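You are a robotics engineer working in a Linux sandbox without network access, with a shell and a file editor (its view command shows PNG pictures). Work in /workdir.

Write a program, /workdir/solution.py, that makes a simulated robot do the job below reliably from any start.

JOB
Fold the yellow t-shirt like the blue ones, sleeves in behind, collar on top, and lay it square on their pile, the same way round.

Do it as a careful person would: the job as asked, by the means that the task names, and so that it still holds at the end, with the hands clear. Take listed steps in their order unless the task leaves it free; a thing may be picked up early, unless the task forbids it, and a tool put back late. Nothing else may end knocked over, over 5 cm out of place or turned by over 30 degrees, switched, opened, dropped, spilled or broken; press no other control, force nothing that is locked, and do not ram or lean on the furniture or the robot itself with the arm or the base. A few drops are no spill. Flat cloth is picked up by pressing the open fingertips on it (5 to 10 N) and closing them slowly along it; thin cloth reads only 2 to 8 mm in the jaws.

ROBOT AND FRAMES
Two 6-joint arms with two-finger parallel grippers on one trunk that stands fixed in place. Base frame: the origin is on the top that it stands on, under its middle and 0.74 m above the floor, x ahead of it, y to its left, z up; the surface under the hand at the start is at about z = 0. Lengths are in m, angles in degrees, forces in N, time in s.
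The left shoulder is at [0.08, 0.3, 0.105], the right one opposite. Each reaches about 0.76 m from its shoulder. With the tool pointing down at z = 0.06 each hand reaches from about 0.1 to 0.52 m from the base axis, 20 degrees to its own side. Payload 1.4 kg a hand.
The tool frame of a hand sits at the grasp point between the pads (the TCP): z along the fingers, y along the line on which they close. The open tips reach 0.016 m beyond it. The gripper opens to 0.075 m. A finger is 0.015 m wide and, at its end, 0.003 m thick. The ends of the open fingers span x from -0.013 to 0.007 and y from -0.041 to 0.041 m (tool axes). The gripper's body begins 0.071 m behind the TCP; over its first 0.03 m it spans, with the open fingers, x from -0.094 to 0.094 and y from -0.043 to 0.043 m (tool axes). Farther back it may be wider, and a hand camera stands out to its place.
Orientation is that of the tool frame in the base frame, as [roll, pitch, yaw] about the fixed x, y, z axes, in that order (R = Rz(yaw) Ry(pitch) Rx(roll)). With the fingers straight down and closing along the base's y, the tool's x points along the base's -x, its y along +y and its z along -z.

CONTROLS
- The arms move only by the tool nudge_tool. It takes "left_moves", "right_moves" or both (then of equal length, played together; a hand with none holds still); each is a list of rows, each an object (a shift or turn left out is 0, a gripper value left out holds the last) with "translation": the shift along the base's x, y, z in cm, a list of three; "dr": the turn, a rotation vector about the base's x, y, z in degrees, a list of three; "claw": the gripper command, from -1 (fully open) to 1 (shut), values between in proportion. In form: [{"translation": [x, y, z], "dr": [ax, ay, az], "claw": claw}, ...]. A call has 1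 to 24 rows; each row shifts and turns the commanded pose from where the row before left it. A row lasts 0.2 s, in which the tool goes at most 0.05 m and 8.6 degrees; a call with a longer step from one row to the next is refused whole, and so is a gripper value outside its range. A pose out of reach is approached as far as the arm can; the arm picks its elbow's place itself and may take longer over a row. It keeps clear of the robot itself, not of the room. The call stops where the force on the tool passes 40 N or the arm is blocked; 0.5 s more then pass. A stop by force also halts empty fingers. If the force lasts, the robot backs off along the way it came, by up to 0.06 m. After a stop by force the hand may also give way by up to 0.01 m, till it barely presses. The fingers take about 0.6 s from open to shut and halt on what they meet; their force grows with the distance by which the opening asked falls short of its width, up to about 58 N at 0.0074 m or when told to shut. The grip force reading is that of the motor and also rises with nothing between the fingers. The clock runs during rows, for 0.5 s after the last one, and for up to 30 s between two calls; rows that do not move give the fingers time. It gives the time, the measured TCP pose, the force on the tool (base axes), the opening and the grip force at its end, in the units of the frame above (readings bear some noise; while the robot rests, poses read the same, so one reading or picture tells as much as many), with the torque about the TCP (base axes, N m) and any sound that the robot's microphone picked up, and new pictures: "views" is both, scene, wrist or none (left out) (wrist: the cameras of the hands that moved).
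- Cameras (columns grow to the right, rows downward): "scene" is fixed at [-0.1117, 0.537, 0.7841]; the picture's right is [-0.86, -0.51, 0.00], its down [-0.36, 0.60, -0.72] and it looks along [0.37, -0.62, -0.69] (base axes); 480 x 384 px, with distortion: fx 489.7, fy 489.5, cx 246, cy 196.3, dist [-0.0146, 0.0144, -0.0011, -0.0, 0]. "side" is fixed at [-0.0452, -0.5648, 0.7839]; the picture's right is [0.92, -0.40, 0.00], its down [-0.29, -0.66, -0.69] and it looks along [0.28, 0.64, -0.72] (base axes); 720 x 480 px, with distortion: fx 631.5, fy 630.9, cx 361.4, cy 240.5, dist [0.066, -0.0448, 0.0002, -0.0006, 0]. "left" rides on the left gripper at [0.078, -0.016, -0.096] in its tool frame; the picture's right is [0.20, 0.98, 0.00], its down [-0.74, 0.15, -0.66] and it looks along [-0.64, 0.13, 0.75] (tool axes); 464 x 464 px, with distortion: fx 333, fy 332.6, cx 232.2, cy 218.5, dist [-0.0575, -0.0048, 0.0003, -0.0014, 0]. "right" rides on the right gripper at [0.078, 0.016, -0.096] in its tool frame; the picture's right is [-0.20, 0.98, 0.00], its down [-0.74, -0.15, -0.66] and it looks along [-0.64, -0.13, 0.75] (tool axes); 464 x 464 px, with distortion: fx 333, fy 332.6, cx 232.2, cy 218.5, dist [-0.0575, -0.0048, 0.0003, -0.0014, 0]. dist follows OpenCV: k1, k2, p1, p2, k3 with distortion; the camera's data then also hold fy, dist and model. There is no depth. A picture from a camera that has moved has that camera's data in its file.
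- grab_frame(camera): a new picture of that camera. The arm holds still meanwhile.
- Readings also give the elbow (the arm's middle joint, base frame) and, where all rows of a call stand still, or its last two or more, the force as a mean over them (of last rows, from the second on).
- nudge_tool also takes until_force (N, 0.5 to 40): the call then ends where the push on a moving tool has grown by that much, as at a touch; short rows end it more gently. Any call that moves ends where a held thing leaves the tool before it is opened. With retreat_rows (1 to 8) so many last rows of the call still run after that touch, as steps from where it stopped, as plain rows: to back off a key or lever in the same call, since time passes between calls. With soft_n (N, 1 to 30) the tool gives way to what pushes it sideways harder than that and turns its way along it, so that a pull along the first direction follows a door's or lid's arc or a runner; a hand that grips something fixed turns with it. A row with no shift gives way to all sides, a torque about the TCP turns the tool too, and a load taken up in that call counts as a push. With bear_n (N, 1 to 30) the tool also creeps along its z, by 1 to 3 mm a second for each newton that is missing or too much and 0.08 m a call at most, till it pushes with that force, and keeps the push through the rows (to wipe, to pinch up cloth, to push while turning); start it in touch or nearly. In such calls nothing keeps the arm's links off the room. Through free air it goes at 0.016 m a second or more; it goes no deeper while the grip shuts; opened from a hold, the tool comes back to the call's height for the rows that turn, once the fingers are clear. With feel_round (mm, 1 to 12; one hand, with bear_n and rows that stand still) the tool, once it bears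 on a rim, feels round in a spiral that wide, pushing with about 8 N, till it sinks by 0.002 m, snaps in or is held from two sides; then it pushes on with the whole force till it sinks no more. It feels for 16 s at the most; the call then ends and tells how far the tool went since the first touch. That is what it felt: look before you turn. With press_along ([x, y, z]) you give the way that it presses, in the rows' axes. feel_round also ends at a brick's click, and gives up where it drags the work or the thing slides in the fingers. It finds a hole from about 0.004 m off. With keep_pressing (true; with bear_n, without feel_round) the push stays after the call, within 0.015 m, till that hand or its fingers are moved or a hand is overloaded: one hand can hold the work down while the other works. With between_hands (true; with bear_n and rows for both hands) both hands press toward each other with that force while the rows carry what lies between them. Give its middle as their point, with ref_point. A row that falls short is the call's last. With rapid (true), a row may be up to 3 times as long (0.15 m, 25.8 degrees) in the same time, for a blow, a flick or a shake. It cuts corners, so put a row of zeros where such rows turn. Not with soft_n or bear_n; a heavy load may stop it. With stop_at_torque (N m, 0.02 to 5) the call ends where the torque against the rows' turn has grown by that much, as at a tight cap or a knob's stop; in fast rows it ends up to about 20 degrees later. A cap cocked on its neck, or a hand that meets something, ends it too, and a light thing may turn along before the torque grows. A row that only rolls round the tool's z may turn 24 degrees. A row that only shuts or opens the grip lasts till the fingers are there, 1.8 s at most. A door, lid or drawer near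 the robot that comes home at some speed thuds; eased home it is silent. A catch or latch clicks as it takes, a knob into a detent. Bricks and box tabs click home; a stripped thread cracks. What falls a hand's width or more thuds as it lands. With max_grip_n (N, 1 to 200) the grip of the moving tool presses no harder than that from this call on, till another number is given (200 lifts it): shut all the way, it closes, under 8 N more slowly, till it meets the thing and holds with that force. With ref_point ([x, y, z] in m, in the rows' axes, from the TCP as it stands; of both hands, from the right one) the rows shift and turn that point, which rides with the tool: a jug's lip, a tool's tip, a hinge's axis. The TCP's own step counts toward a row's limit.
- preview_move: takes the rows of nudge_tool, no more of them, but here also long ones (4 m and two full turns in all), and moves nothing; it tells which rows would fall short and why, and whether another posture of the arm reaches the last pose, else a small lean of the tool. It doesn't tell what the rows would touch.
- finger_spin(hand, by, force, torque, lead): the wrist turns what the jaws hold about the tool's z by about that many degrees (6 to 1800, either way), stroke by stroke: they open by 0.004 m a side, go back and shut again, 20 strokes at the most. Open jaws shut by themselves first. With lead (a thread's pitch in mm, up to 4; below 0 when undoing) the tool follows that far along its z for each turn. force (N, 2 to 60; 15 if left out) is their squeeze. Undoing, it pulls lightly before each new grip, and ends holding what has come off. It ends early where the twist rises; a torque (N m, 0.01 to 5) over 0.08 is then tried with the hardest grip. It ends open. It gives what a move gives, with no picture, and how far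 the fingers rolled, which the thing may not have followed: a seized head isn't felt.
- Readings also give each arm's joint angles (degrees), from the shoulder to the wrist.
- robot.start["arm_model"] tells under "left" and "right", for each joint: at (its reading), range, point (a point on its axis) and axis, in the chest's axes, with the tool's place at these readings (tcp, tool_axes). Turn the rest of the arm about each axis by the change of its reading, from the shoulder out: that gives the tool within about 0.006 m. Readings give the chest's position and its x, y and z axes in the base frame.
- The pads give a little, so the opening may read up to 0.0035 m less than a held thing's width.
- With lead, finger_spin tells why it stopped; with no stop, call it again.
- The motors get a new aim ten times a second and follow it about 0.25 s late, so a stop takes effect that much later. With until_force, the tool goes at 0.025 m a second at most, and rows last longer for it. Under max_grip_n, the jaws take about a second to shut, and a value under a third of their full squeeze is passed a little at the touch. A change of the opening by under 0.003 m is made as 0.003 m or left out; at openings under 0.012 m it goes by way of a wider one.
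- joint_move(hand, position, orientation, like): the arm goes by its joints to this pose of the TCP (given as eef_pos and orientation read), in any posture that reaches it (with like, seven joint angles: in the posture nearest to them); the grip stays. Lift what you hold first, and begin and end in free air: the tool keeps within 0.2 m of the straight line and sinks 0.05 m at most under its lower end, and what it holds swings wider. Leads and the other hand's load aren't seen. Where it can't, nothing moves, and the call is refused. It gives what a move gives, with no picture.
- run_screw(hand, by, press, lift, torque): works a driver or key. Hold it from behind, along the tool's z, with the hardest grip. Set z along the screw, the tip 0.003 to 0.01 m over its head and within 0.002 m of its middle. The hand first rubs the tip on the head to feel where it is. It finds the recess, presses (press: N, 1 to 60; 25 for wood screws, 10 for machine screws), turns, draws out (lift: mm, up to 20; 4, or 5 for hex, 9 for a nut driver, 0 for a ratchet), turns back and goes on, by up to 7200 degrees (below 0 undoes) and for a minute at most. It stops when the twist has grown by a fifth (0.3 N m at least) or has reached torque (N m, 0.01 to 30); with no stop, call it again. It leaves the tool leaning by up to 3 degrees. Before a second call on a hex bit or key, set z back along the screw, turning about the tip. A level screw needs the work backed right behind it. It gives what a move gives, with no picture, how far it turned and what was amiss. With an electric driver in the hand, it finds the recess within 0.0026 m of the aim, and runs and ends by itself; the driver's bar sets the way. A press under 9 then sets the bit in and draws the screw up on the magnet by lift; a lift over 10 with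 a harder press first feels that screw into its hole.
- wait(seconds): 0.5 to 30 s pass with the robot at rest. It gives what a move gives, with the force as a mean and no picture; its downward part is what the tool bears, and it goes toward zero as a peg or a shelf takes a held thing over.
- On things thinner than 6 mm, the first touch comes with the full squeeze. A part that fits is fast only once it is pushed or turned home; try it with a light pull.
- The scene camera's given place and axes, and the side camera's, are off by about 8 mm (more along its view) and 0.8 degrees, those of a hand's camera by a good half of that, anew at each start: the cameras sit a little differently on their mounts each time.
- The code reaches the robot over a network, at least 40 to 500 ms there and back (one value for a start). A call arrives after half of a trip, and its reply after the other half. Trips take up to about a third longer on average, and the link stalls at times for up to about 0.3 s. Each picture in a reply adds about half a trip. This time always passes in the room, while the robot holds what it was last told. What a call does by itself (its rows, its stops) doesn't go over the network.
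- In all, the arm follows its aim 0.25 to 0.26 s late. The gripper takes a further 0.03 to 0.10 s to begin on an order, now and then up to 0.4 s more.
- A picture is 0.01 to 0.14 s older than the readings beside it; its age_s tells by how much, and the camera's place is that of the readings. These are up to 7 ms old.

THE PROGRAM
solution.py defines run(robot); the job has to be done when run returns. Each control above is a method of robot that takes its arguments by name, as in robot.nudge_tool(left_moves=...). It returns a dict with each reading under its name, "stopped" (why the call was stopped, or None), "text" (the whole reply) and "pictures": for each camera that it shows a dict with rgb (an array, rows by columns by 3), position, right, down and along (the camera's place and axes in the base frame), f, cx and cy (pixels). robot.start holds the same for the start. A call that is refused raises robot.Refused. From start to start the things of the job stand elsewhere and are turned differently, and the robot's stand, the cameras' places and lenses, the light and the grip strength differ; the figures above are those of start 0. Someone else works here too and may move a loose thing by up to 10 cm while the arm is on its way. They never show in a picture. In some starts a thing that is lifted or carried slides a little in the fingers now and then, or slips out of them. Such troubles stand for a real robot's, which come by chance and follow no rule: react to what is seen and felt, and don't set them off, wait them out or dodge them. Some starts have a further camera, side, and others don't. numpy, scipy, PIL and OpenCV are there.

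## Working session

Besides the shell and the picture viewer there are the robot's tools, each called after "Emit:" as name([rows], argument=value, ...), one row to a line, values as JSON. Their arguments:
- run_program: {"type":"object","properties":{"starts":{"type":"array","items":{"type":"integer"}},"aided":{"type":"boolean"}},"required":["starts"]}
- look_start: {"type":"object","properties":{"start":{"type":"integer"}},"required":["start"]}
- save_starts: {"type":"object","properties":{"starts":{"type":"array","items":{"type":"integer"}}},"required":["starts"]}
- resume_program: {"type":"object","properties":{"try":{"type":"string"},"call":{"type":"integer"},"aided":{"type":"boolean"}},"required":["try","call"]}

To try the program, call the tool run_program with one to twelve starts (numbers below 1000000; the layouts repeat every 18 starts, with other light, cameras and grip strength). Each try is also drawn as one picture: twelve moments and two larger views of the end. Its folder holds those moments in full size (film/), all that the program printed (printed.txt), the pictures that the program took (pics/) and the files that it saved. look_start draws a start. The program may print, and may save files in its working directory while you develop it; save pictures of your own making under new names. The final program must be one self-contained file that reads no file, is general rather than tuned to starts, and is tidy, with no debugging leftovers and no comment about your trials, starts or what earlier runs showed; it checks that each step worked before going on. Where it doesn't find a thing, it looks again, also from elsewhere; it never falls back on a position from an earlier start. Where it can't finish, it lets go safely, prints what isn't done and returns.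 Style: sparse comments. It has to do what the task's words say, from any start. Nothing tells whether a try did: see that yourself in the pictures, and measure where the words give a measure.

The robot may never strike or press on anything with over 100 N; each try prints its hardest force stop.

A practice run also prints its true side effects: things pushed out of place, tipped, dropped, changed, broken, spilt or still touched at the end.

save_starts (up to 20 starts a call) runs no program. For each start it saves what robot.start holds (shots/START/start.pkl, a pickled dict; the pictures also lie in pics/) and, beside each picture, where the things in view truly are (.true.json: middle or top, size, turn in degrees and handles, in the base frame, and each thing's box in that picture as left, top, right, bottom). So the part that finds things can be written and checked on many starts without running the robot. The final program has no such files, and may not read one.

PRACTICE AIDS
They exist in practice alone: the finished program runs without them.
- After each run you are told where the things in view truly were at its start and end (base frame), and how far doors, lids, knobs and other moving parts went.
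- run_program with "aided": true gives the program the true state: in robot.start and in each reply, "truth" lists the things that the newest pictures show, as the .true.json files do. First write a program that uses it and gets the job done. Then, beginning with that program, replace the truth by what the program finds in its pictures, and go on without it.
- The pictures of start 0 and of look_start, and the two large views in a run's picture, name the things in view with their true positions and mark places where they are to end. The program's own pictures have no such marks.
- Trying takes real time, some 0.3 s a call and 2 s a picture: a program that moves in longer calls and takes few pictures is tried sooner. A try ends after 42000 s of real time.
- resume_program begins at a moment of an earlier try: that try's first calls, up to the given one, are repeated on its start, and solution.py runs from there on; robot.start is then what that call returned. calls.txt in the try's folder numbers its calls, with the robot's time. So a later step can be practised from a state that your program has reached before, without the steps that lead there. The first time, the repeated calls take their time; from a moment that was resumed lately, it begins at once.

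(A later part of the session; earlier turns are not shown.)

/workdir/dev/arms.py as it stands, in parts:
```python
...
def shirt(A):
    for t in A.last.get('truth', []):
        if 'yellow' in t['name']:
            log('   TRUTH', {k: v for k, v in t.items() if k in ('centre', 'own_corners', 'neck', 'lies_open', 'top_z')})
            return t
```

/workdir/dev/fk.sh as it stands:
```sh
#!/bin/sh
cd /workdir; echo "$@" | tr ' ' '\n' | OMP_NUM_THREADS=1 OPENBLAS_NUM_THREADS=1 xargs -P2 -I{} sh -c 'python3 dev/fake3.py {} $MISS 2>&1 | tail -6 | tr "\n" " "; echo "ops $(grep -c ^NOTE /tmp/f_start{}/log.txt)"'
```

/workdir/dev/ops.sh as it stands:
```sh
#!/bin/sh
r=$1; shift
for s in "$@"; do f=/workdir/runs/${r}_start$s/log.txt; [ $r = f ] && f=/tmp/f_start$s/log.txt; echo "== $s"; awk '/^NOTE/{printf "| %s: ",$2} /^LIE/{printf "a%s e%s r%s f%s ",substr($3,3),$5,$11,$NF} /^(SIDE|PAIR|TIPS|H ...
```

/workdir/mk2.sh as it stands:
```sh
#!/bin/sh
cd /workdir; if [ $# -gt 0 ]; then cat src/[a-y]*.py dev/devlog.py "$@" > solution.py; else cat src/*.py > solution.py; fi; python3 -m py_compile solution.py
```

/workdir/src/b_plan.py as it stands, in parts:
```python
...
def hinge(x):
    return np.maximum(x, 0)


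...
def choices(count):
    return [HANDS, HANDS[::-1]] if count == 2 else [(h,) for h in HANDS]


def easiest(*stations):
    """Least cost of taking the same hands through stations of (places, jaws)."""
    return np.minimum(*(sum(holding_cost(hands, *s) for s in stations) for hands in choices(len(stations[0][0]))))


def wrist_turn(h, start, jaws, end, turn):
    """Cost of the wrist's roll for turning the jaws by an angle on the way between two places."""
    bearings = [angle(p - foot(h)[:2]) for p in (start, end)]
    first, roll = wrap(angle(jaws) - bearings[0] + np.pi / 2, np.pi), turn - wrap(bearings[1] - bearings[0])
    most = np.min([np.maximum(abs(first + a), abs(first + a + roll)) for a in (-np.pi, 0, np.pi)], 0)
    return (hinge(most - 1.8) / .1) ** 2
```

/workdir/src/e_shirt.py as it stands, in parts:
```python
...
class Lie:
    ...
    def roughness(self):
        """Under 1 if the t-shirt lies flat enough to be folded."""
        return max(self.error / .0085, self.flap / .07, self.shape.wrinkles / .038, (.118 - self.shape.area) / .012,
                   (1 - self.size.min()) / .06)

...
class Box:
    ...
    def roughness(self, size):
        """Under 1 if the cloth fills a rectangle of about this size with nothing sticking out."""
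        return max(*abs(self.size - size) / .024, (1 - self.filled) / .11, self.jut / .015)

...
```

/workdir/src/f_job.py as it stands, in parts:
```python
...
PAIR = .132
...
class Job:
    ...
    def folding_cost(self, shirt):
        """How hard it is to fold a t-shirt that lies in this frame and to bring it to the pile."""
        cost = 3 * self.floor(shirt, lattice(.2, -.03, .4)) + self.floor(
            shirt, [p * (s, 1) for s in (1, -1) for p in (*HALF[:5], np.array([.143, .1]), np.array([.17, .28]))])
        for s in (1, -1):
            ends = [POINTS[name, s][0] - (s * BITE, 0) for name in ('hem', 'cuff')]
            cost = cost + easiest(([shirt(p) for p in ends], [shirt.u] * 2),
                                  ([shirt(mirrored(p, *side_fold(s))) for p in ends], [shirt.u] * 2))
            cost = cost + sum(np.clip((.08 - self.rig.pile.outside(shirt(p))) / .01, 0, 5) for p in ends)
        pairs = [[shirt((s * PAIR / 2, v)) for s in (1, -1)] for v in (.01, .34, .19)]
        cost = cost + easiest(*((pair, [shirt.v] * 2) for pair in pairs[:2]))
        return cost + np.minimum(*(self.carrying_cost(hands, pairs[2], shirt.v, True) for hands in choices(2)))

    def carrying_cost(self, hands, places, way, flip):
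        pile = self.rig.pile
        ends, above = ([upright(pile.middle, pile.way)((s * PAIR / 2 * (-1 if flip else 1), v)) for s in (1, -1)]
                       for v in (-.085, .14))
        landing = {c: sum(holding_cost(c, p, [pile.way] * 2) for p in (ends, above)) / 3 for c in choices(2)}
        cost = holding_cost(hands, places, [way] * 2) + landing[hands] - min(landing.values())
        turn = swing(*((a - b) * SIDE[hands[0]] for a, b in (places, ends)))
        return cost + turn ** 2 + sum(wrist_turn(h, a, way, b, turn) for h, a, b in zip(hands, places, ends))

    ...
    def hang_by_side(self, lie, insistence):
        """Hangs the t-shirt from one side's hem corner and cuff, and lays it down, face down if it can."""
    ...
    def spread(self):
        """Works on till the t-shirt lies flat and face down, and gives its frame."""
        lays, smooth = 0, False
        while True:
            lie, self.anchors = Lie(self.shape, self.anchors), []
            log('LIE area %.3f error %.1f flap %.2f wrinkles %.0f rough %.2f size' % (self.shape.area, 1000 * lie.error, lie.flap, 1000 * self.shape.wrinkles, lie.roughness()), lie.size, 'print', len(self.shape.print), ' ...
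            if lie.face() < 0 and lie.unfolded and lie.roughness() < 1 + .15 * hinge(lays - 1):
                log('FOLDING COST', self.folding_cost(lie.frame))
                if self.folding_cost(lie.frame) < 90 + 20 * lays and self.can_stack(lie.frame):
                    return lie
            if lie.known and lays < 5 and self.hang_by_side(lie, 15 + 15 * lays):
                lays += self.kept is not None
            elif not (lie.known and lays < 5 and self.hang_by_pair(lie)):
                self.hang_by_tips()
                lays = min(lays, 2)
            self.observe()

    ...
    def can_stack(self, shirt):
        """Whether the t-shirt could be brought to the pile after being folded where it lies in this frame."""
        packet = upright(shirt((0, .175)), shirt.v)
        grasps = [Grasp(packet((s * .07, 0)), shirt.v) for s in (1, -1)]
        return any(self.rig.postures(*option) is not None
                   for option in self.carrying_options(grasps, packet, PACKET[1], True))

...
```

```bash
cd /workdir; python3 - <<'E'
p='src/f_job.py'; s=open(p).read()
s=s.replace('''        pairs = [[shirt((s * PAIR / 2, v)) for s in (1, -1)] for v in (.01, .34, .19)]
        cost = cost + easiest(*((pair, [shirt.v] * 2) for pair in pairs[:2]))
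        return cost + np.minimum(*(self.carrying_cost(hands, pairs[2], shirt.v, True) for hands in choices(2)))
''','''        pairs = [[shirt((s * PAIR / 2, v)) for s in (1, -1)] for v in (.01, .34, .19)]
        cost = cost + easiest(*((pair, [shirt.v] * 2) for pair in pairs[:2]))
        return cost + np.min([self.carrying_cost(hands, pairs[2], shirt.v, True) for hands in choices(2)], 0).clip(0, 60)
''')
s=s.replace("return cost + turn ** 2 + sum(wrist_turn(h, a, way, b, turn) for h, a, b in zip(hands, places, ends))",
"cost = cost + turn ** 2 + (hinge(abs(turn) - 2.4) / .13) ** 2\n        return cost + sum(wrist_turn(h, a, way, b, turn) for h, a, b in zip(hands, places, ends))")
s=s.replace("if self.folding_cost(lie.frame) < 90 + 20 * lays and self.can_stack(lie.frame):","if self.folding_cost(lie.frame) < 110 + 20 * lays and self.can_stack(lie.frame):")
s=s.replace("self.hang_by_side(lie, 15 + 15 * lays)","self.hang_by_side(lie, 80 if lie.roughness() < 1.3 else 20 + 15 * lays)")
open(p,'w').write(s)
E
./mk2.sh dev/x5.py; timeout 500 dev/fk.sh 1 4 7 0 2 5 15 10; dev/ops.sh f 1 4 7 0 2 5 15 10 | cut -c1-330
```

```text
done 8 START 4 clock 252 cpu 46 u [-0.082  0.1  ] v [-0.102  0.124] collar [0.016 0.09 ] up 1.0 top True ops 9
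done 9 START 1 clock 296 cpu 50 u [-0.068  0.128] v [-0.116  0.118] collar [0.04 0.08] up 1.0 top True ops 10
done 8 START 0 clock 269 cpu 48 u [-0.091  0.1  ] v [-0.111  0.123] collar [-0.004  0.085] up 1.0 top True ops 9
done 9 START 7 clock 302 cpu 58 u [-0.071  0.119] v [-0.113  0.116] collar [0.024 0.081] up 1.0 top True ops 10
done 8 START 2 clock 271 cpu 44 u [-0.086  0.102] v [-0.111  0.113] collar [0.012 0.078] up 1.0 top True ops 9
done 8 START 5 clock 269 cpu 50 u [-0.082  0.11 ] v [-0.111  0.114] collar [0.019 0.077] up 1.0 top True ops 9
done 9 START 15 clock 294 cpu 53 u [-0.075  0.123] v [-0.109  0.12 ] collar [0.027 0.084] up 1.0 top True ops 10
FAKE tight 198 0.001 1 13 [ 81  39  75  56 100  48  20  18 107  36  95  13] [] done 8 START 10 clock 287 cpu 43 u [-0.089  0.1  ] v [-0.116  0.109] collar [0.009 0.073] up 1.0 top True ops 9
== 1
| 0: a031 e22.9 r8.16 f0 | 1: a037 e18.6 r8.16 f0 TIPS span0.425 | 2: a075 e1.8 r8.16 f0 SIDE | 3: (plans 2) a119 e2.2 r0.26 f1 SIDE | 4: (plans 2) a119 e2.0 r0.23 f-1 FOLD | 5: (plans 2) FOLD | 6: BOX 0.179 0.373 filled 1.00 jut 0.007 wrinkles 0 HALF | 7: BOX 0.178 0.212 filled 1.00 jut 0.006 wrinkles 0 CARRY | 8: ON PILE 0.016
== 4
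| 0: a031 e23.1 r8.16 f0 | 1: a035 e18.7 r7.42 f0 TIPS span0.422 | 2: a089 e1.6 r3.53 f0 SIDE | 3: (plans 2) a117 e2.0 r0.37 f1 SIDE | 4: (plans 2) a119 e2.5 r0.29 f-1 FOLD | 5: (plans 2) FOLD | 6: BOX 0.177 0.374 filled 1.00 jut 0.007 wrinkles 0 HALF | 7: BOX 0.176 0.21  filled 1.00 jut 0.006 wrinkles 0 CARRY | 8: ON PILE 0.014
== 7
| 0: a031 e23.2 r7.79 f0 | 1: a037 e19.1 r8.35 f0 TIPS span0.425 | 2: a087 e1.5 r3.90 f0 SIDE | 3: (plans 2) a118 e3.3 r0.39 f1 SIDE | 4: (plans 2) a119 e2.3 r0.27 f-1 FOLD | 5: (plans 2) FOLD | 6: BOX 0.182 0.37  filled 1.00 jut 0.008 wrinkles 0 HALF | 7: BOX 0.179 0.212 filled 1.00 jut 0.007 wrinkles 0 CARRY | 8: ON PILE 0.015
== 0
| 0: a031 e23.1 r8.35 f0 | 1: a034 e18.6 r7.42 f0 TIPS span0.419 | 2: a079 e3.3 r9.46 f0 SIDE | 3: (plans 2) a118 e3.3 r0.39 f1 SIDE | 4: (plans 2) a118 e3.3 r0.39 f-1 FOLD | 5: (plans 2) FOLD | 6: BOX 0.188 0.372 filled 0.98 jut 0.007 wrinkles 0 HALF | 7: BOX 0.183 0.21  filled 1.00 jut 0.009 wrinkles 0 CARRY | 8: ON PILE  0.01
== 2
| 0: a031 e22.1 r7.79 f0 | 1: a037 e18.6 r8.35 f0 TIPS span0.425 | 2: a075 e1.7 r7.79 f0 SIDE | 3: (plans 2) a116 e3.8 r0.44 f1 SIDE | 4: (plans 2) a114 e2.3 r0.37 f-1 FOLD | 5: (plans 2) FOLD | 6: BOX 0.178 0.373 filled 1.00 jut 0.007 wrinkles 0 HALF | 7: BOX 0.177 0.211 filled 1.00 jut 0.008 wrinkles 0 CARRY | 8: ON PILE 0.006
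== 5
| 0: a031 e23.1 r7.42 f0 | 1: a036 e18.4 r7.42 f0 TIPS span0.425 | 2: a089 e1.6 r3.53 f1 SIDE SIDE SIDE | 3: (plans 6) a117 e2.1 r0.56 f1 SIDE | 4: (plans 2) a119 e2.4 r0.28 f-1 FOLD | 5: (plans 2) FOLD | 6: BOX 0.179 0.391 filled 0.99 jut 0.008 wrinkles 0 HALF | 7: BOX 0.177 0.212 filled 1.00 jut 0.007 wrinkles 0 CARRY | 8: ON 
== 15
| 0: a031 e23.0 r7.24 f0 | 1: a038 e18.5 r6.86 f0 TIPS span0.425 | 2: a075 e1.7 r7.98 f0 SIDE | 3: (plans 2) a119 e2.0 r0.23 f1 SIDE | 4: (plans 2) a116 e3.8 r0.56 f-1 FOLD | 5: (plans 2) FOLD | 6: BOX 0.186 0.37  filled 1.00 jut 0.007 wrinkles 0 HALF | 7: BOX 0.187 0.213 filled 1.00 jut 0.007 wrinkles 0 CARRY | 8: ON PILE 0.011
== 10
| 0: a031 e23.3 r7.61 f0 | 1: a035 e18.4 r7.42 f0 TIPS span0.419 | 2: a090 e1.6 r3.34 f0 SIDE | 3: (plans 2) a118 e2.1 r0.56 f1 SIDE | 4: (plans 2) a119 e2.7 r0.32 f-1 FOLD | 5: (plans 2) FOLD | 6: BOX 0.177 0.374 filled 1.00 jut 0.007 wrinkles 0 HALF | 7: BOX 0.177 0.211 filled 1.00 jut 0.007 wrinkles 0 CARRY | 8: ON PILE 0.001
```

View /workdir/runs/015_start14/pics/000_side.png

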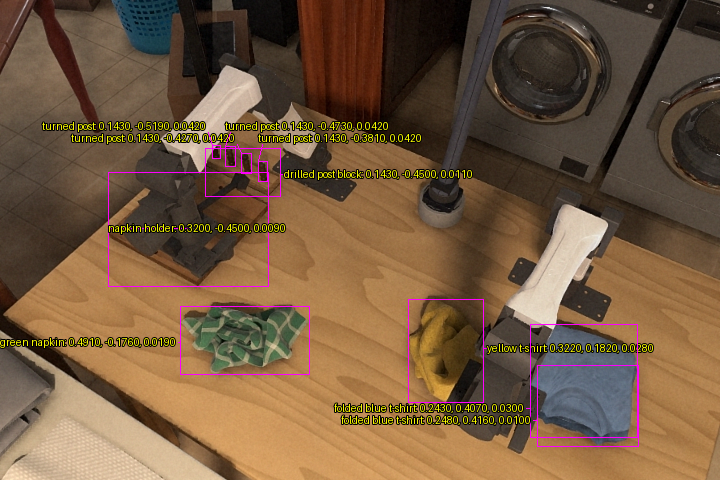

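```bash
cd /workdir
./mk2.sh dev/x5.py
```

```text
(no output)
```

Emit:
run_program(starts=[180,199,182,202,185,205,188,208,193,212,196,215], aided=true)

```text
start 180: the program ran to its end; ended at 797 s after 203 calls; force stops 0; side effects: sale tees tipped; sale tees on the floor; sale tees was pushed out of place; picture: runs/016_start180/film.png
truly, at the start (base frame, m): yellow t-shirt middle [0.173, -0.074, 0.028], its own corners (two of the hem, then the upper outer ends) [[0.151, -0.011, 0.002], [0.215, -0.03, 0.002], [0.258, -0.069, 0.001], [0.149, -0.095, 0.001]], the middle of its top edge [0.242, -0.097, 0.02], 23% lying open; folded blue t-shirt middle [0.388, 0.016, 0.03], turned -156.0 degrees; folded blue t-shirt middle [0.398, 0.014, 0.01], turned -159.0 degrees
truly, at the end (base frame, m): yellow t-shirt middle [0.227, 0.06, 0.017], its own corners (two of the hem, then the upper outer ends) [[0.23, 0.154, 0.006], [0.171, 0.099, 0.012], [0.265, 0.091, 0.009], [0.164, 0.07, 0.015]], the middle of its top edge [0.204, 0.153, 0.002], 23% lying open
time

start 199: the program ran to its end; ended at 638 s after 172 calls; force stops 0; side effects: none; picture: runs/016_start199/film.png
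truly, at the start (base frame, m): yellow t-shirt middle [0.259, -0.016, 0.028], its own corners (two of the hem, then the upper outer ends) [[0.233, 0.046, 0.002], [0.298, 0.03, 0.002], [0.343, -0.005, 0.001], [0.236, -0.038, 0.001]], the middle of its top edge [0.329, -0.035, 0.02], 23% lying open; folded blue t-shirt middle [0.554, -0.04, 0.03], turned -180.0 degrees; folded blue t-shirt middle [0.559, -0.046, 0.01], turned 177.0 degrees
truly, at the end (base frame, m): yellow t-shirt middle [0.255, 0.09, 0.006], its own corners (two of the hem, then the upper outer ends) [[0.248, 0.297, 0.002], [0.349, 0.064, 0.007], [0.101, -0.099, 0.001], [0.448, 0.15, 0.007]], the middle of its top edge [0.3, -0.038, 0.002], 60% lying open
time

start 182: the program ran to its end; ended at 619 s after 157 calls; force stops 0; side effects: none; picture: runs/016_start182/film.png
truly, at the start (base frame, m): yellow t-shirt middle [0.267, -0.117, 0.028], its own corners (two of the hem, then the upper outer ends) [[0.219, -0.07, 0.002], [0.285, -0.06, 0.002], [0.341, -0.076, 0.001], [0.253, -0.146, 0.001]], the middle of its top edge [0.339, -0.109, 0.02], 23% lying open; folded blue t-shirt middle [0.451, 0.012, 0.03], turned 173.0 degrees; folded blue t-shirt middle [0.456, 0.007, 0.01], turned 171.0 degrees
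truly, at the end (base frame, m): yellow t-shirt middle [0.327, 0.035, 0.017], its own corners (two of the hem, then the upper outer ends) [[0.383, -0.191, 0.004], [0.126, -0.081, 0.01], [0.182, 0.195, 0.01], [0.548, 0.028, 0.017]], the middle of its top edge [0.404, 0.183, 0.002], 90% lying open; folded blue t-shirt middle [0.443, -0.009, 0.03], turned 178.0 degrees; folded blue t-shirt middle [0.439, -0.015, 0.01], turned 175.0 degrees
time

start 202: the program ran to its end; ended at 619 s after 147 calls; force stops 0; side effects: none; picture: runs/016_start202/film.png
truly, at the start (base frame, m): yellow t-shirt middle [0.136, -0.003, 0.028], its own corners (two of the hem, then the upper outer ends) [[0.117, 0.061, 0.002], [0.18, 0.038, 0.002], [0.22, -0.003, 0.001], [0.11, -0.022, 0.001]], the middle of its top edge [0.203, -0.03, 0.02], 23% lying open; folded blue t-shirt middle [0.456, -0.081, 0.03], turned 174.0 degrees; folded blue t-shirt middle [0.461, -0.086, 0.01], turned 172.0 degrees
truly, at the end (base frame, m): yellow t-shirt middle [0.27, 0.075, 0.007], its own corners (two of the hem, then the upper outer ends) [[0.088, -0.054, 0.005], [0.289, -0.024, 0.028], [0.387, 0.242, 0.009], [0.348, -0.064, 0.021]], the middle of its top edge [0.374, 0.17, 0.002], 54% lying open; folded blue t-shirt middle [0.429, -0.095, 0.03], turned 161.0 degrees; folded blue t-shirt middle [0.449, -0.092, 0.01], turned 169.0 degrees
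time

start 185: the program ran to its end; ended at 651 s after 176 calls; force stops 0; side effects: none; picture: runs/016_start185/film.png
truly, at the start (base frame, m): yellow t-shirt middle [0.206, -0.076, 0.028], its own corners (two of the hem, then the upper outer ends) [[0.243, -0.02, 0.002], [0.265, -0.083, 0.002], [0.26, -0.14, 0.001], [0.174, -0.068, 0.001]], the middle of its top edge [0.227, -0.145, 0.02], 23% lying open; folded blue t-shirt middle [0.46, -0.148, 0.03], turned 143.0 degrees; folded blue t-shirt middle [0.463, -0.158, 0.01], turned 140.0 degrees
truly, at the end (base frame, m): yellow t-shirt middle [0.316, 0.143, 0.008], its own corners (two of the hem, then the upper outer ends) [[0.474, 0.326, 0.021], [0.425, 0.098, 0.003], [0.156, 0.105, 0.001], [0.458, 0.05, 0.006]], the middle of its top edge [0.223, 0.031, 0.002], 55% lying open; folded blue t-shirt middle [0.46, -0.148, 0.03], turned 143.0 degrees
time

start 205: the program ran to its end; ended at 619 s after 154 calls; force stops 0; side effects: none; picture: runs/016_start205/film.png
truly, at the start (base frame, m): yellow t-shirt middle [0.216, -0.072, 0.028], its own corners (two of the hem, then the upper outer ends) [[0.171, -0.022, 0.002], [0.238, -0.016, 0.002], [0.292, -0.035, 0.001], [0.201, -0.1, 0.001]], the middle of its top edge [0.288, -0.068, 0.02], 23% lying open; folded blue t-shirt middle [0.487, 0.101, 0.03], turned -148.0 degrees; folded blue t-shirt middle [0.493, 0.101, 0.01], turned -151.0 degrees
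truly, at the end (base frame, m): yellow t-shirt middle [0.337, -0.158, 0.011], its own corners (two of the hem, then the upper outer ends) [[0.462, -0.312, 0.011], [0.398, -0.182, 0.002], [0.14, -0.129, 0.009], [0.479, -0.06, 0.008]], the middle of its top edge [0.267, -0.038, 0.005], 56% lying open
time

start 188: the program ran to its end; ended at 566 s after 154 calls; force stops 0; side effects: none; picture: runs/016_start188/film.png
truly, at the start (base frame, m): yellow t-shirt middle [0.214, -0.042, 0.028], its own corners (two of the hem, then the upper outer ends) [[0.181, 0.017, 0.002], [0.247, 0.008, 0.002], [0.296, -0.023, 0.001], [0.193, -0.066, 0.001]], the middle of its top edge [0.285, -0.054, 0.02], 23% lying open; folded blue t-shirt middle [0.494, 0.023, 0.03], turned 162.0 degrees; folded blue t-shirt middle [0.496, 0.019, 0.01], turned 159.0 degrees
truly, at the end (base frame, m): yellow t-shirt middle [0.286, 0.046, 0.006], its own corners (two of the hem, then the upper outer ends) [[0.085, -0.102, 0.009], [0.346, -0.023, 0.02], [0.308, 0.281, 0.004], [0.372, -0.144, 0.007]], the middle of its top edge [0.422, 0.088, 0.017], 64% lying open
time

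start 208: the program ran to its end; ended at 520 s after 137 calls; force stops 0; side effects: sale tees was pushed out of place; picture: runs/016_start208/film.png
truly, at the start (base frame, m): yellow t-shirt middle [0.152, 0.023, 0.028], its own corners (two of the hem, then the upper outer ends) [[0.121, 0.083, 0.002], [0.187, 0.073, 0.002], [0.235, 0.041, 0.001], [0.131, -0.001, 0.001]], the middle of its top edge [0.224, 0.01, 0.02], 23% lying open; folded blue t-shirt middle [0.451, 0.195, 0.03], turned 157.0 degrees; folded blue t-shirt middle [0.453, 0.193, 0.01], turned 154.0 degrees
truly, at the end (base frame, m): yellow t-shirt middle [0.319, -0.05, 0.004], its own corners (two of the hem, then the upper outer ends) [[0.129, 0.098, 0.011], [0.391, 0.176, 0.013], [0.553, -0.078, 0.008], [0.187, -0.176, 0.017]], the middle of its top edge [0.368, -0.217, 0.002], 94% lying open; folded blue t-shirt middle [0.505, 0.153, 0.01], turned 172.0 degrees; folded blue t-shirt middle [0.543, 0.149, 0.03], turned -173.0 degrees
time

start 193: the program ran to its end; ended at 535 s after 137 calls; force stops 0; side effects: none; picture: runs/016_start193/film.png
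truly, at the start (base frame, m): yellow t-shirt middle [0.279, -0.036, 0.028], its own corners (two of the hem, then the upper outer ends) [[0.221, -0.069, 0.002], [0.229, -0.003, 0.002], [0.259, 0.046, 0.001], [0.304, -0.057, 0.001]], the middle of its top edge [0.29, 0.036, 0.02], 23% lying open; folded blue t-shirt middle [0.319, 0.223, 0.03], turned -88.0 degrees; folded blue t-shirt middle [0.325, 0.228, 0.01], turned -91.0 degrees; green napkin middle [0.441, -0.426, 0.019], its own corners [[0.454, -0.422, 0.001], [0.481, -0.54, 0.026], [0.506, -0.47, 0.032], [0.342, -0.342, 0.001]], 24% lying open; napkin holder middle [0.27, -0.7, 0.009], turned -90.0 degrees
truly, at the end (base frame, m): yellow t-shirt middle [0.318, 0.234, 0.054], its own corners (two of the hem, then the upper outer ends) [[0.372, 0.253, 0.043], [0.315, 0.153, 0.029], [0.382, 0.264, 0.057], [0.386, 0.211, 0.042]], the middle of its top edge [0.431, 0.211, 0.019], 30% lying open; folded blue t-shirt middle [0.304, 0.249, 0.03], turned -66.0 degrees; folded blue t-shirt middle [0.332, 0.232, 0.01], turned -88.0 degrees
done 12

start 212: the program ran to its end; ended at 813 s after 139 calls; force stops 0; side effects: none; picture: runs/016_start212/film.png
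truly, at the start (base frame, m): yellow t-shirt middle [0.322, 0.182, 0.028], its own corners (two of the hem, then the upper outer ends) [[0.276, 0.134, 0.002], [0.265, 0.2, 0.002], [0.28, 0.255, 0.001], [0.352, 0.169, 0.001]], the middle of its top edge [0.313, 0.254, 0.02], 23% lying open; green napkin middle [0.491, -0.176, 0.019], its own corners [[0.504, -0.172, 0.001], [0.531, -0.29, 0.026], [0.556, -0.22, 0.032], [0.392, -0.092, 0.001]], 24% lying open; napkin holder middle [0.32, -0.45, 0.009], turned -90.0 degrees; folded blue t-shirt middle [0.243, 0.407, 0.03], turned -80.0 degrees; folded blue t-shirt middle [0.248, 0.416, 0.01], turned -83.0 degrees; drilled post block middle [0.143, -0.45, 0.011], turned -90.0 degrees
truly, at the end (base frame, m): yellow t-shirt middle [0.293, 0.042, 0.005], its own corners (two of the hem, then the upper outer ends) [[0.485, -0.098, 0.002], [0.481, 0.176, 0.009], [0.287, 0.125, 0.011], [0.202, -0.157, 0.014]], the middle of its top edge [0.117, 0.054, 0.004], 85% lying open
time

start 196: the program ran to its end; ended at 634 s after 166 calls; force stops 0; side effects: none; picture: runs/016_start196/film.png
truly, at the start (base frame, m): yellow t-shirt middle [0.208, 0.01, 0.028], its own corners (two of the hem, then the upper outer ends) [[0.187, 0.074, 0.002], [0.25, 0.053, 0.002], [0.293, 0.014, 0.001], [0.183, -0.01, 0.001]], the middle of its top edge [0.277, -0.014, 0.02], 23% lying open; folded blue t-shirt middle [0.482, 0.182, 0.03], turned -172.0 degrees; folded blue t-shirt middle [0.491, 0.177, 0.01], turned -175.0 degrees
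truly, at the end (base frame, m): yellow t-shirt middle [0.305, -0.001, 0.005], its own corners (two of the hem, then the upper outer ends) [[0.534, 0.033, 0.002], [0.409, -0.172, 0.023], [0.146, -0.167, 0.012], [0.319, 0.221, 0.028]], the middle of its top edge [0.149, 0.066, 0.002], 88% lying open
time

start 215: the program ran to its end; ended at 603 s after 155 calls; force stops 0; side effects: none; picture: runs/016_start215/film.png
truly, at the start (base frame, m): yellow t-shirt middle [0.223, 0.044, 0.028], its own corners (two of the hem, then the upper outer ends) [[0.194, 0.105, 0.002], [0.26, 0.091, 0.002], [0.306, 0.057, 0.001], [0.2, 0.021, 0.001]], the middle of its top edge [0.293, 0.027, 0.02], 23% lying open; folded blue t-shirt middle [0.483, 0.136, 0.03], turned 175.0 degrees; folded blue t-shirt middle [0.487, 0.131, 0.01], turned 172.0 degrees
truly, at the end (base frame, m): yellow t-shirt middle [0.281, -0.103, 0.008], its own corners (two of the hem, then the upper outer ends) [[0.106, 0.051, 0.007], [0.367, 0.096, 0.002], [0.469, -0.176, 0.009], [0.164, -0.247, 0.015]], the middle of its top edge [0.347, -0.203, 0.002], 75% lying open
time
```

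```bash
cd /workdir; dev/ops.sh 016 180 199 182 202 185 205 188 208 193 212 196 215
```

```text
== 180
| 0: a027 e23.0 r7.61 f0 | 1: a043 e15.7 r7.98 f0 TIPS | 2: a045 e15.3 r7.98 f0 TIPS span0.354 | 3: a039 e19.1 r7.42 f0 | 4: a049 e14.0 r6.86 f0 TIPS span0.397 | 5: a059 e9.1 r7.98 f0 PAIR MISSED | 6: a058 e9.3 r7.98 f0 PAIR | 7: a040 e15.8 r6.49 f0 TIPS span0.412 | 8: a068 e6.1 r5.57 f0 SIDE | 9: (plans 2) a100 e11.5 r1.52 f1 SIDE | 10: (plans 2) a094 e9.4 r12.43 f-1 SIDE pv pv pv SIDE pv pv pv SIDE pv SIDE pv | 11: (plans 14) a087 e14.5 r2.97 f-1 PILE MOVED 0.392 0.04  0.368 0.016  0.267 -0.964  0.581 -0.814 | 12: a055 e14.1 r6.12 f0 TIPS span0.425 | 13: a086 e5.6 r4.27 f0 SIDE | 14: (plans 2) a114 e6.8 r0.80 f-1 FOLD pv | 15: (plans 3) FOLD | 16: BOX 0.161 0.371 filled 1.00 jut 0.009 wrinkles 66 HALF | 17: BOX 0.16  0.188 filled 0.98 jut 0.012 wrinkles 98 CARRY LOST | 18: ON PILE  0.077 -0.123 0.148 0.181 turn 156 filled 0.92 jut 0.011 wrinkles 143 rough 1.27 mis 18.13 print 0 CARRY MISSED | 19: ON PILE  0.085 -0.121 0.151 0.176 turn 155 filled 0.95 jut 0.009 wrinkles 134 rough 1.11 mis 18.07 print 0 CARRY MISSED | 20: ON PILE  0.091 -0.123 0.155 0.173 turn 156 filled 0.94 jut 0.007 wrinkles 133 rough 0.98 mis 18.13 print 0 CARRY 
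== 199
| 0: a023 e23.8 r7.88 f0 | 1: a058 e8.0 r7.98 f0 PAIR TIPS span0.409 | 2: a068 e7.0 r5.94 f0 SIDE | 3: (plans 2) a109 e6.4 r1.06 f-1 SIDE SIDE SIDE SIDE SIDE SIDE pv | 4: (plans 13) a091 e9.2 r2.78 f0 SIDE pv | 5: (plans 3) a111 e6.7 r1.19 f-1 FOLD | 6: (plans 2) FOLD MISSED | 7: FOLD MISSED | 8: FOLD | 9: UNTIDY a side does not stay folded | 10: a069 e8.4 r8.16 f0 SIDE SIDE | 11: (plans 4) a090 e13.9 r12.06 f0 SIDE SIDE | 12: (plans 4) a092 e13.6 r12.06 f0 SIDE pv pv pv SIDE pv pv pv SIDE pv pv pv SIDE | 13: (plans 14) a093 e13.7 r12.43 f0 SIDE SIDE pv pv pv SIDE | 14: (plans 8) a092 e12.8 r10.76 f0 SIDE pv pv pv SIDE pv pv pv SIDE pv pv pv SIDE pv | 15: (plans 15) a095 e12.5 r12.24 f0 | 16: a051 e15.1 r8.53 f0 TIPS span0.425 | 17: a069 e6.6 r6.12 f0 SIDE 
== 182
| 0: a029 e22.5 r7.61 f0 | 1: a047 e14.1 r7.98 f0 TIPS span0.418 | 2: a071 e6.8 r9.65 f0 SIDE | 3: (plans 2) a111 e9.5 r1.12 f1 SIDE | 4: (plans 2) a097 e10.9 r1.77 f-1 SIDE pv | 5: (plans 3) a099 e10.3 r2.04 f-1 SIDE | 6: (plans 2) a099 e10.6 r1.59 f-1 SIDE | 7: (plans 2) a104 e7.1 r1.17 f-1 FOLD | 8: (plans 2) FOLD MISSED | 9: FOLD | 10: BOX 0.176 0.353 filled 0.90 jut 0.015 wrinkles 123 HALF | 11: BOX 0.175 0.208 filled 0.92 jut 0.015 wrinkles 98 CARRY | 12: ON PILE -0.014  0.003 0.207 0.204 turn -10 filled 0.92 jut 0.014 wrinkles 42 rough 1.21 mis 1.36 print -0.017  0.08  CARRY pv MISSED | 13: (plans 2) ON PILE -0.     0.021 0.204 0.203 turn -5 filled 0.82 jut 0.011 wrinkles 28 rough 1.64 mis 1.18 print 0 UNTIDY the folded t-shirt is not neat | 14: a041 e20.7 r8.16 f0 | 15: a041 e18.3 r6.86 f1 TIPS | 16: a053 e15.8 r7.05 f0 TIPS span0.401 | 17: a077 e8.2 r8.91 f0 SIDE SIDE | 18: (plans 4) a111 e7.6 r1.11 f-1 SIDE 
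== 202
| 0: a027 e23.7 r7.98 f0 | 1: a050 e13.6 r7.98 f0 TIPS span0.409 pv | 2: (plans 2) a071 e5.6 r9.09 f0 SIDE | 3: (plans 2) a079 e14.9 r3.29 f-1 | 4: a059 e10.8 r6.31 f0 SIDE | 5: (plans 2) a091 e12.7 r3.53 f0 SIDE SIDE SIDE SIDE SIDE SIDE SIDE SIDE PAIR span0.328 | 6: (plans 17) a089 e11.7 r2.42 f-1 SIDE | 7: (plans 2) a109 e6.4 r0.85 f-1 FOLD | 8: (plans 2) FOLD | 9: BOX 0.156 0.37  filled 1.00 jut 0.015 wrinkles 89 HALF | 10: BOX 0.155 0.187 filled 0.99 jut 0.011 wrinkles 37 CARRY | 11: ON PILE  0.    -0.003 0.175 0.192 turn -12 filled 0.96 jut 0.009 wrinkles 28 rough 0.59 mis 1.40 print 0.014 0.05  CARRY MISSED | 12: ON PILE 0.013 0.007 0.175 0.184 turn -24 filled 0.97 jut 0.009 wrinkles 26 rough 0.58 mis 2.73 print 0.014 0.036 CARRY MISSED | 13: ON PILE 0.02  0.006 0.175 0.184 turn -23 filled 0.95 jut 0.009 wrinkles 28 rough 0.59 mis 2.68 print 0.01 0.04 CARRY MISSED | 14: ON PILE 0.011 0.01  0.164 0.188 turn -27 filled 0.97 jut 0.009 wrinkles 29 rough 0.63 mis 3.14 print -0.    0.04 UNTIDY the folded t-shirt is not neat | 15: a033 e21.7 r7.98 f-1 PILE MOVED  0.46  -0.077  0.436 -0.093 -0.139 -0.99  -0.333 -0.943 | 16: a052 e14.9 r6.31 f1 TIPS span0.425 pv | 17: (plans 2) a064 e5.1 r6.86 f0 SIDE 
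== 185
| 0: a024 e24.7 r7.84 f0 | 1: a049 e13.1 r7.98 f0 TIPS span0.409 | 2: a062 e9.3 r6.31 f0 SIDE | 3: (plans 2) a105 e8.0 r1.04 f-1 SIDE SIDE SIDE pv pv pv SIDE pv pv pv SIDE SIDE pv pv pv SIDE SIDE pv pv pv PAIR span0.346 | 4: (plans 25) a070 e10.9 r7.42 f0 SIDE | 5: (plans 2) a104 e12.7 r2.60 f-1 PAIR span0.300 | 6: a092 e9.2 r2.23 f1 SIDE | 7: (plans 2) a088 e12.6 r11.87 f1 SIDE pv SIDE pv pv pv SIDE pv pv pv SIDE pv pv pv SIDE SIDE SIDE SIDE PAIR span0.379 | 8: (plans 24) a065 e7.7 r8.91 f0 SIDE MISSED | 9: (plans 2) a064 e9.6 r8.91 f0 SIDE | 10: (plans 2) a074 e15.9 r3.71 f1 | 11: a042 e18.0 r7.05 f0 TIPS | 12: a043 e17.0 r7.98 f0 TIPS span0.386 | 13: a057 e11.0 r6.68 f0 PAIR span0.393 | 14: a049 e16.3 r7.98 f0 | 15: a056 e13.7 r6.49 f1 TIPS span0.425 | 16: a060 e10.2 r7.61 f0 SIDE 
== 205
| 0: a027 e23.8 r7.61 f0 | 1: a051 e12.7 r7.98 f0 TIPS span0.407 | 2: a071 e7.3 r9.46 f0 SIDE | 3: (plans 2) a110 e7.0 r0.82 f1 SIDE pv pv pv SIDE pv pv pv SIDE PILE MOVED 0.477 0.101 0.485 0.133  0.5   -0.866  0.584 -0.812 | 4: (plans 10) a107 e8.9 r1.05 f-1 FOLD | 5: (plans 2) FOLD | 6: BOX 0.188 0.364 filled 0.96 jut 0.017 wrinkles 74 HALF | 7: BOX 0.201 0.207 filled 0.97 jut 0.009 wrinkles 35 CARRY MISSED | 8: ON PILE 0.2   0.079 0.193 0.202 turn -11 filled 0.96 jut 0.009 wrinkles 53 rough 0.62 mis 9.90 print 0 CARRY MISSED | 9: ON PILE 0.181 0.074 0.188 0.202 turn -17 filled 0.96 jut 0.013 wrinkles 54 rough 0.87 mis 8.84 print 0 CARRY MISSED | 10: ON PILE 0.168 0.078 0.187 0.201 turn -17 filled 0.96 jut 0.011 wrinkles 40 rough 0.71 mis 8.22 print 0 CARRY | 11: ON PILE 0.001 0.02  0.177 0.191 turn 15 filled 0.92 jut 0.015 wrinkles 66 rough 0.97 mis 1.75 print 0 UNTIDY the folded t-shirt is not neat | 12: a036 e19.5 r7.79 f0 | 13: a045 e15.7 r6.31 f0 TIPS | 14: a055 e13.5 r7.05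 f0 TIPS span0.390 | 15: a060 e9.8 r7.98 f0 PAIR | 16: a047 e16.3 r7.79 f0 TIPS span0.417 | 17: a066 e9.2 r4.82 f0 SIDE 
== 188
| 0: a025 e23.9 r7.71 f0 | 1: a041 e15.9 r6.43 f0 TIPS | 2: a045 e14.8 r7.98 f0 TIPS span0.380 pv pv | 3: (plans 3) a063 e10.0 r7.42 f0 SIDE | 4: (plans 2) a095 e13.0 r3.15 f-1 SIDE pv pv | 5: (plans 4) a083 e13.2 r5.57 f0 SIDE SIDE pv pv pv SIDE pv pv pv SIDE pv pv | 6: (plans 14) a107 e13.1 r1.54 f-1 SIDE | 7: (plans 2) a106 e5.5 r1.11 f-1 FOLD pv pv | 8: (plans 4) FOLD | 9: BOX 0.147 0.372 filled 0.98 jut 0.014 wrinkles 109 HALF | 10: BOX 0.145 0.19  filled 0.97 jut 0.012 wrinkles 71 CARRY | 11: ON PILE -0.013  0.002 0.154 0.191 turn 4 filled 0.84 jut 0.012 wrinkles 24 rough 1.43 mis 1.22 print 0 CARRY MISSED | 12: (plans 2) ON PILE -0.016  0.016 0.156 0.199 turn 20 filled 0.80 jut 0.009 wrinkles 21 rough 1.79 mis 2.33 print 0 UNTIDY the folded t-shirt is not neat | 13: a025 e22.9 r7.98 f0 PILE MOVED 0.49  0.028 0.49  0.004 -0.375 -0.927 -0.084 -0.996 | 14: a036 e21.0 r7.05 f0 TIPS | 15: a046 e17.3 r8.35 f0 TIPS span0.425 | 16: a074 e8.6 r8.16 f0 SIDE 
== 208
| 0: a024 e23.2 r7.81 f0 | 1: a045 e15.0 r7.98 f0 TIPS span0.404 pv | 2: (plans 2) a067 e8.5 r8.72 f0 SIDE | 3: (plans 2) a115 e5.1 r0.73 f-1 FOLD pv pv | 4: (plans 4) FOLD | 5: BOX 0.151 0.375 filled 0.99 jut 0.011 wrinkles 83 HALF | 6: BOX 0.156 0.199 filled 0.97 jut 0.009 wrinkles 120 CARRY | 7: ON PILE -0.017 -0.015 0.17  0.201 turn 2 filled 0.96 jut 0.008 wrinkles 47 rough 0.51 mis 1.00 print -0.012  0.033 CARRY PILE MOVED 0.442 0.2   0.53  0.152 -0.415 -0.91   0.072 -0.997 | 8: (plans 2) ON PILE  0.099 -0.052 0.186 0.171 turn -36 filled 0.85 jut 0.012 wrinkles 74 rough 1.33 mis 4.90 print 0 CARRY | 9: ON PILE 0.04  0.016 0.215 0.191 turn -11 filled 0.91 jut 0.014 wrinkles 56 rough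 1.54 mis 2.79 print 0 UNTIDY the folded t-shirt is not neat | 10: a041 e18.8 r6.49 f0 PILE MOVED 0.53  0.152 0.498 0.152  0.072 -0.997 -0.028 -1.    | 11: a034 e20.7 r7.03 f0 TIPS | 12: a052 e15.4 r7.98 f0 TIPS span0.425 PILE MOVED 0.498 0.152 0.506 0.152 -0.028 -1.     0.022 -1.    | 13: a084 e6.5 r10.20 f-1 SIDE | 14: (plans 2) a118 e4.9 r0.57 f1 SIDE | 15: (plans 2) a108 e7.1 r0.93 f-1 FOLD 
== 193
| 0: a028 e22.9 r7.98 f0 | 1: a048 e14.8 r7.05 f0 TIPS span0.392 | 2: a077 e9.1 r3.90 f0 SIDE | 3: (plans 2) a100 e10.3 r1.86 f1 SIDE | 4: (plans 2) a091 e12.2 r2.25 f-1 SIDE pv pv | 5: (plans 4) a101 e11.1 r1.48 f-1 SIDE pv pv pv SIDE pv SIDE SIDE pv pv pv SIDE pv pv pv PAIR span0.253 | 6: (plans 18) a099 e8.5 r1.67 f-1 SIDE pv pv pv SIDE | 7: (plans 6) a110 e7.3 r0.86 f-1 FOLD | 8: (plans 2) FOLD | 9: BOX 0.149 0.374 filled 0.99 jut 0.010 wrinkles 62 HALF | 10: BOX 0.154 0.202 filled 0.99 jut 0.010 wrinkles 82 PILE MOVED 0.315 0.221 0.315 0.229  1.    -0.026 1.    0.024 CARRY | 11: ON PILE -0.003 -0.006 0.165 0.181 turn 9 filled 0.93 jut 0.019 wrinkles 28 rough 1.25 mis 0.99 print -0.011  0.069 CARRY | 12: ON PILE -0.001  0.002 0.166 0.184 turn -5 filled 0.94 jut 0.011 wrinkles 19 rough 0.76 mis 0.58 print -0.015  0.06  
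== 212
| 0: a028 e22.8 r7.47 f0 | 1: a050 e14.3 r6.31 f0 TIPS | 2: a053 e14.8 r6.31 f0 TIPS span0.425 | 3: a080 e6.5 r5.38 f0 SIDE SIDE SIDE SIDE SIDE PAIR span0.263 | 4: (plans 11) a107 e7.2 r0.94 f1 SIDE SIDE SIDE SIDE SIDE SIDE SIDE SIDE PAIR span0.349 pv | 5: (plans 18) a088 e6.9 r10.76 f-1 SIDE SIDE SIDE SIDE SIDE PAIR span0.277 | 6: (plans 11) a112 e7.5 r0.89 f-1 SIDE SIDE SIDE SIDE SIDE SIDE SIDE SIDE PAIR span0.252 | 7: (plans 19) a098 e10.9 r1.71 f1 SIDE SIDE SIDE SIDE SIDE SIDE SIDE SIDE PAIR span0.264 | 8: (plans 17) a113 e7.0 r0.86 f1 SIDE SIDE SIDE SIDE SIDE SIDE SIDE SIDE PAIR span0.335 | 9: (plans 17) a099 e4.7 r2.04 f1 SIDE SIDE SIDE SIDE SIDE SIDE SIDE SIDE PAIR span0.348 | 10: (plans 17) a089 e7.3 r10.76 f-1 SIDE SIDE SIDE SIDE SIDE PAIR span0.275 | 11: (plans 11) a115 e6.7 r0.79 f-1 SIDE SIDE SIDE SIDE SIDE SIDE SIDE SIDE PAIR span0.255 | 12: (plans 19) a102 e8.7 r1.32 f1 SIDE SIDE SIDE SIDE SIDE SIDE SIDE SIDE PAIR span0.411 | 13: (plans 17) a072 e8.6 r8.72 f0 SIDE SIDE SIDE SIDE SIDE PAIR span0.261 | 14: (plans 11) a104 e7.8 r1.15 f1 SIDE SIDE SIDE SIDE SIDE PAIR span0.345 
== 196
| 0: a025 e23.1 r7.77 f0 | 1: a057 e7.7 r7.98 f0 PAIR TIPS | 2: a045 e15.5 r7.42 f0 TIPS span0.400 | 3: a070 e5.3 r6.49 f0 SIDE | 4: (plans 2) a101 e8.7 r1.48 f-1 SIDE | 5: (plans 2) a110 e8.3 r1.06 f1 SIDE | 6: (plans 2) a101 e8.4 r1.43 f-1 SIDE | 7: (plans 2) a091 e12.5 r2.24 f-1 SIDE pv pv pv SIDE | 8: (plans 6) a105 e9.1 r1.21 f-1 FOLD pv | 9: (plans 3) FOLD | 10: BOX 0.157 0.362 filled 0.99 jut 0.009 wrinkles 97 HALF MISSED | 11: BOX 0.158 0.356 filled 0.99 jut 0.008 wrinkles 107 HALF MISSED | 12: BOX 0.157 0.352 filled 0.99 jut 0.007 wrinkles 103 HALF MISSED | 13: BOX 0.157 0.348 filled 0.99 jut 0.008 wrinkles 106 HALF MISSED | 14: UNTIDY the sides are not folded straight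 | 15: a057 e10.7 r6.12 f0 PAIR | 16: a053 e12.1 r7.79 f0 TIPS | 17: a046 e14.7 r7.98 f0 TIPS span0.389 | 18: a059 e11.3 r8.16 f0 SIDE | 19: (plans 2) a105 e12.7 r1.86 f-1 SIDE 
== 215
| 0: a024 e24.2 r7.79 f0 | 1: a056 e9.2 r7.98 f0 TIPS | 2: a038 e17.2 r7.98 f0 TIPS span0.374 | 3: a063 e3.1 r7.05 f0 PAIR span0.264 | 4: a091 e12.7 r3.90 f1 PAIR span0.241 | 5: a105 e6.7 r1.43 f-1 SIDE pv pv | 6: (plans 4) a112 e6.8 r0.93 f-1 FOLD | 7: (plans 2) FOLD | 8: BOX 0.156 0.368 filled 1.00 jut 0.010 wrinkles 81 HALF MISSED | 9: BOX 0.155 0.362 filled 1.00 jut 0.010 wrinkles 72 HALF LOST | 10: BOX 0.153 0.23  filled 0.99 jut 0.009 wrinkles 75 CARRY MISSED | 11: ON PILE 0.096 0.247 0.153 0.224 turn 11 filled 1.00 jut 0.009 wrinkles 79 rough 1.15 mis 12.43 print 0 CARRY | 12: ON PILE -0.014 -0.055 0.138 0.261 turn 16 filled 0.88 jut 0.028 wrinkles 54 rough 2.71 mis 4.16 print 0 UNTIDY the folded t-shirt is not neat | 13: a042 e16.7 r6.49 f0 | 14: a050 e14.2 r7.79 f0 TIPS span0.406 | 15: a065 e9.0 r8.91 f0 SIDE | 16: (plans 2) a090 e12.0 r12.06 f0 SIDE | 17: (plans 2) a088 e13.1 r4.27 f0 SIDE 
```

```bash
cd /workdir; cat dev/sheet.py; C=8 R=.17 python3 dev/sheet.py 016 230 182:10_13 202:9_12 188:9_12 208:5_8 193:9_12 205:6,7,10,11 215:9_12 180:16_19
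```

```text
exec(open('/workdir/dev/use.py').read())
run=sys.argv[1]; H=int(sys.argv[2]); cols=int(os.environ.get('C',0)); rows=[]; R=float(os.environ.get('R',.27))
for a in sys.argv[3:]:
    s,_,pick=a.partition(':')
    fs=sorted(glob.glob(f'/workdir/runs/{run}_start{s}/step*.pkl'),key=lambda f:int(f.split('step')[-1][:-4])); rows.append([])
    if pick: fs=eval('fs[%s]'%pick.replace('_',':')) if '_' in pick else [fs[int(i)] for i in pick.split(',')]
    for f in fs:
        rig,V,d=undump(f); t=d['truth']; im=show(fused(V,rig.ground(GRID)+.008)); mark(im,t)
        c=t['centre'] if t else d.get('centre',(.3,0))
        im=crop(im,c[:2],R); im=cv2.resize(im,(H,H),interpolation=cv2.INTER_AREA if H<len(im) else cv2.INTER_CUBIC)
        cv2.putText(im,'%s.%s %s'%(s,f.split('step')[-1][:-4],d.get('what','')),(3,12),0,.42,(255,255,255),1); rows[-1].append(im)
if cols: mont([x for r in rows for x in r+[0*r[0]]*(-len(r)%cols*('P' in os.environ))],'/workdir/v/a.png',cols,H)
else: n=max(map(len,rows)); mont([x for r in rows for x in r+[0*r[0]]*(n-len(r))],'/workdir/v/a.png',n,H)
```

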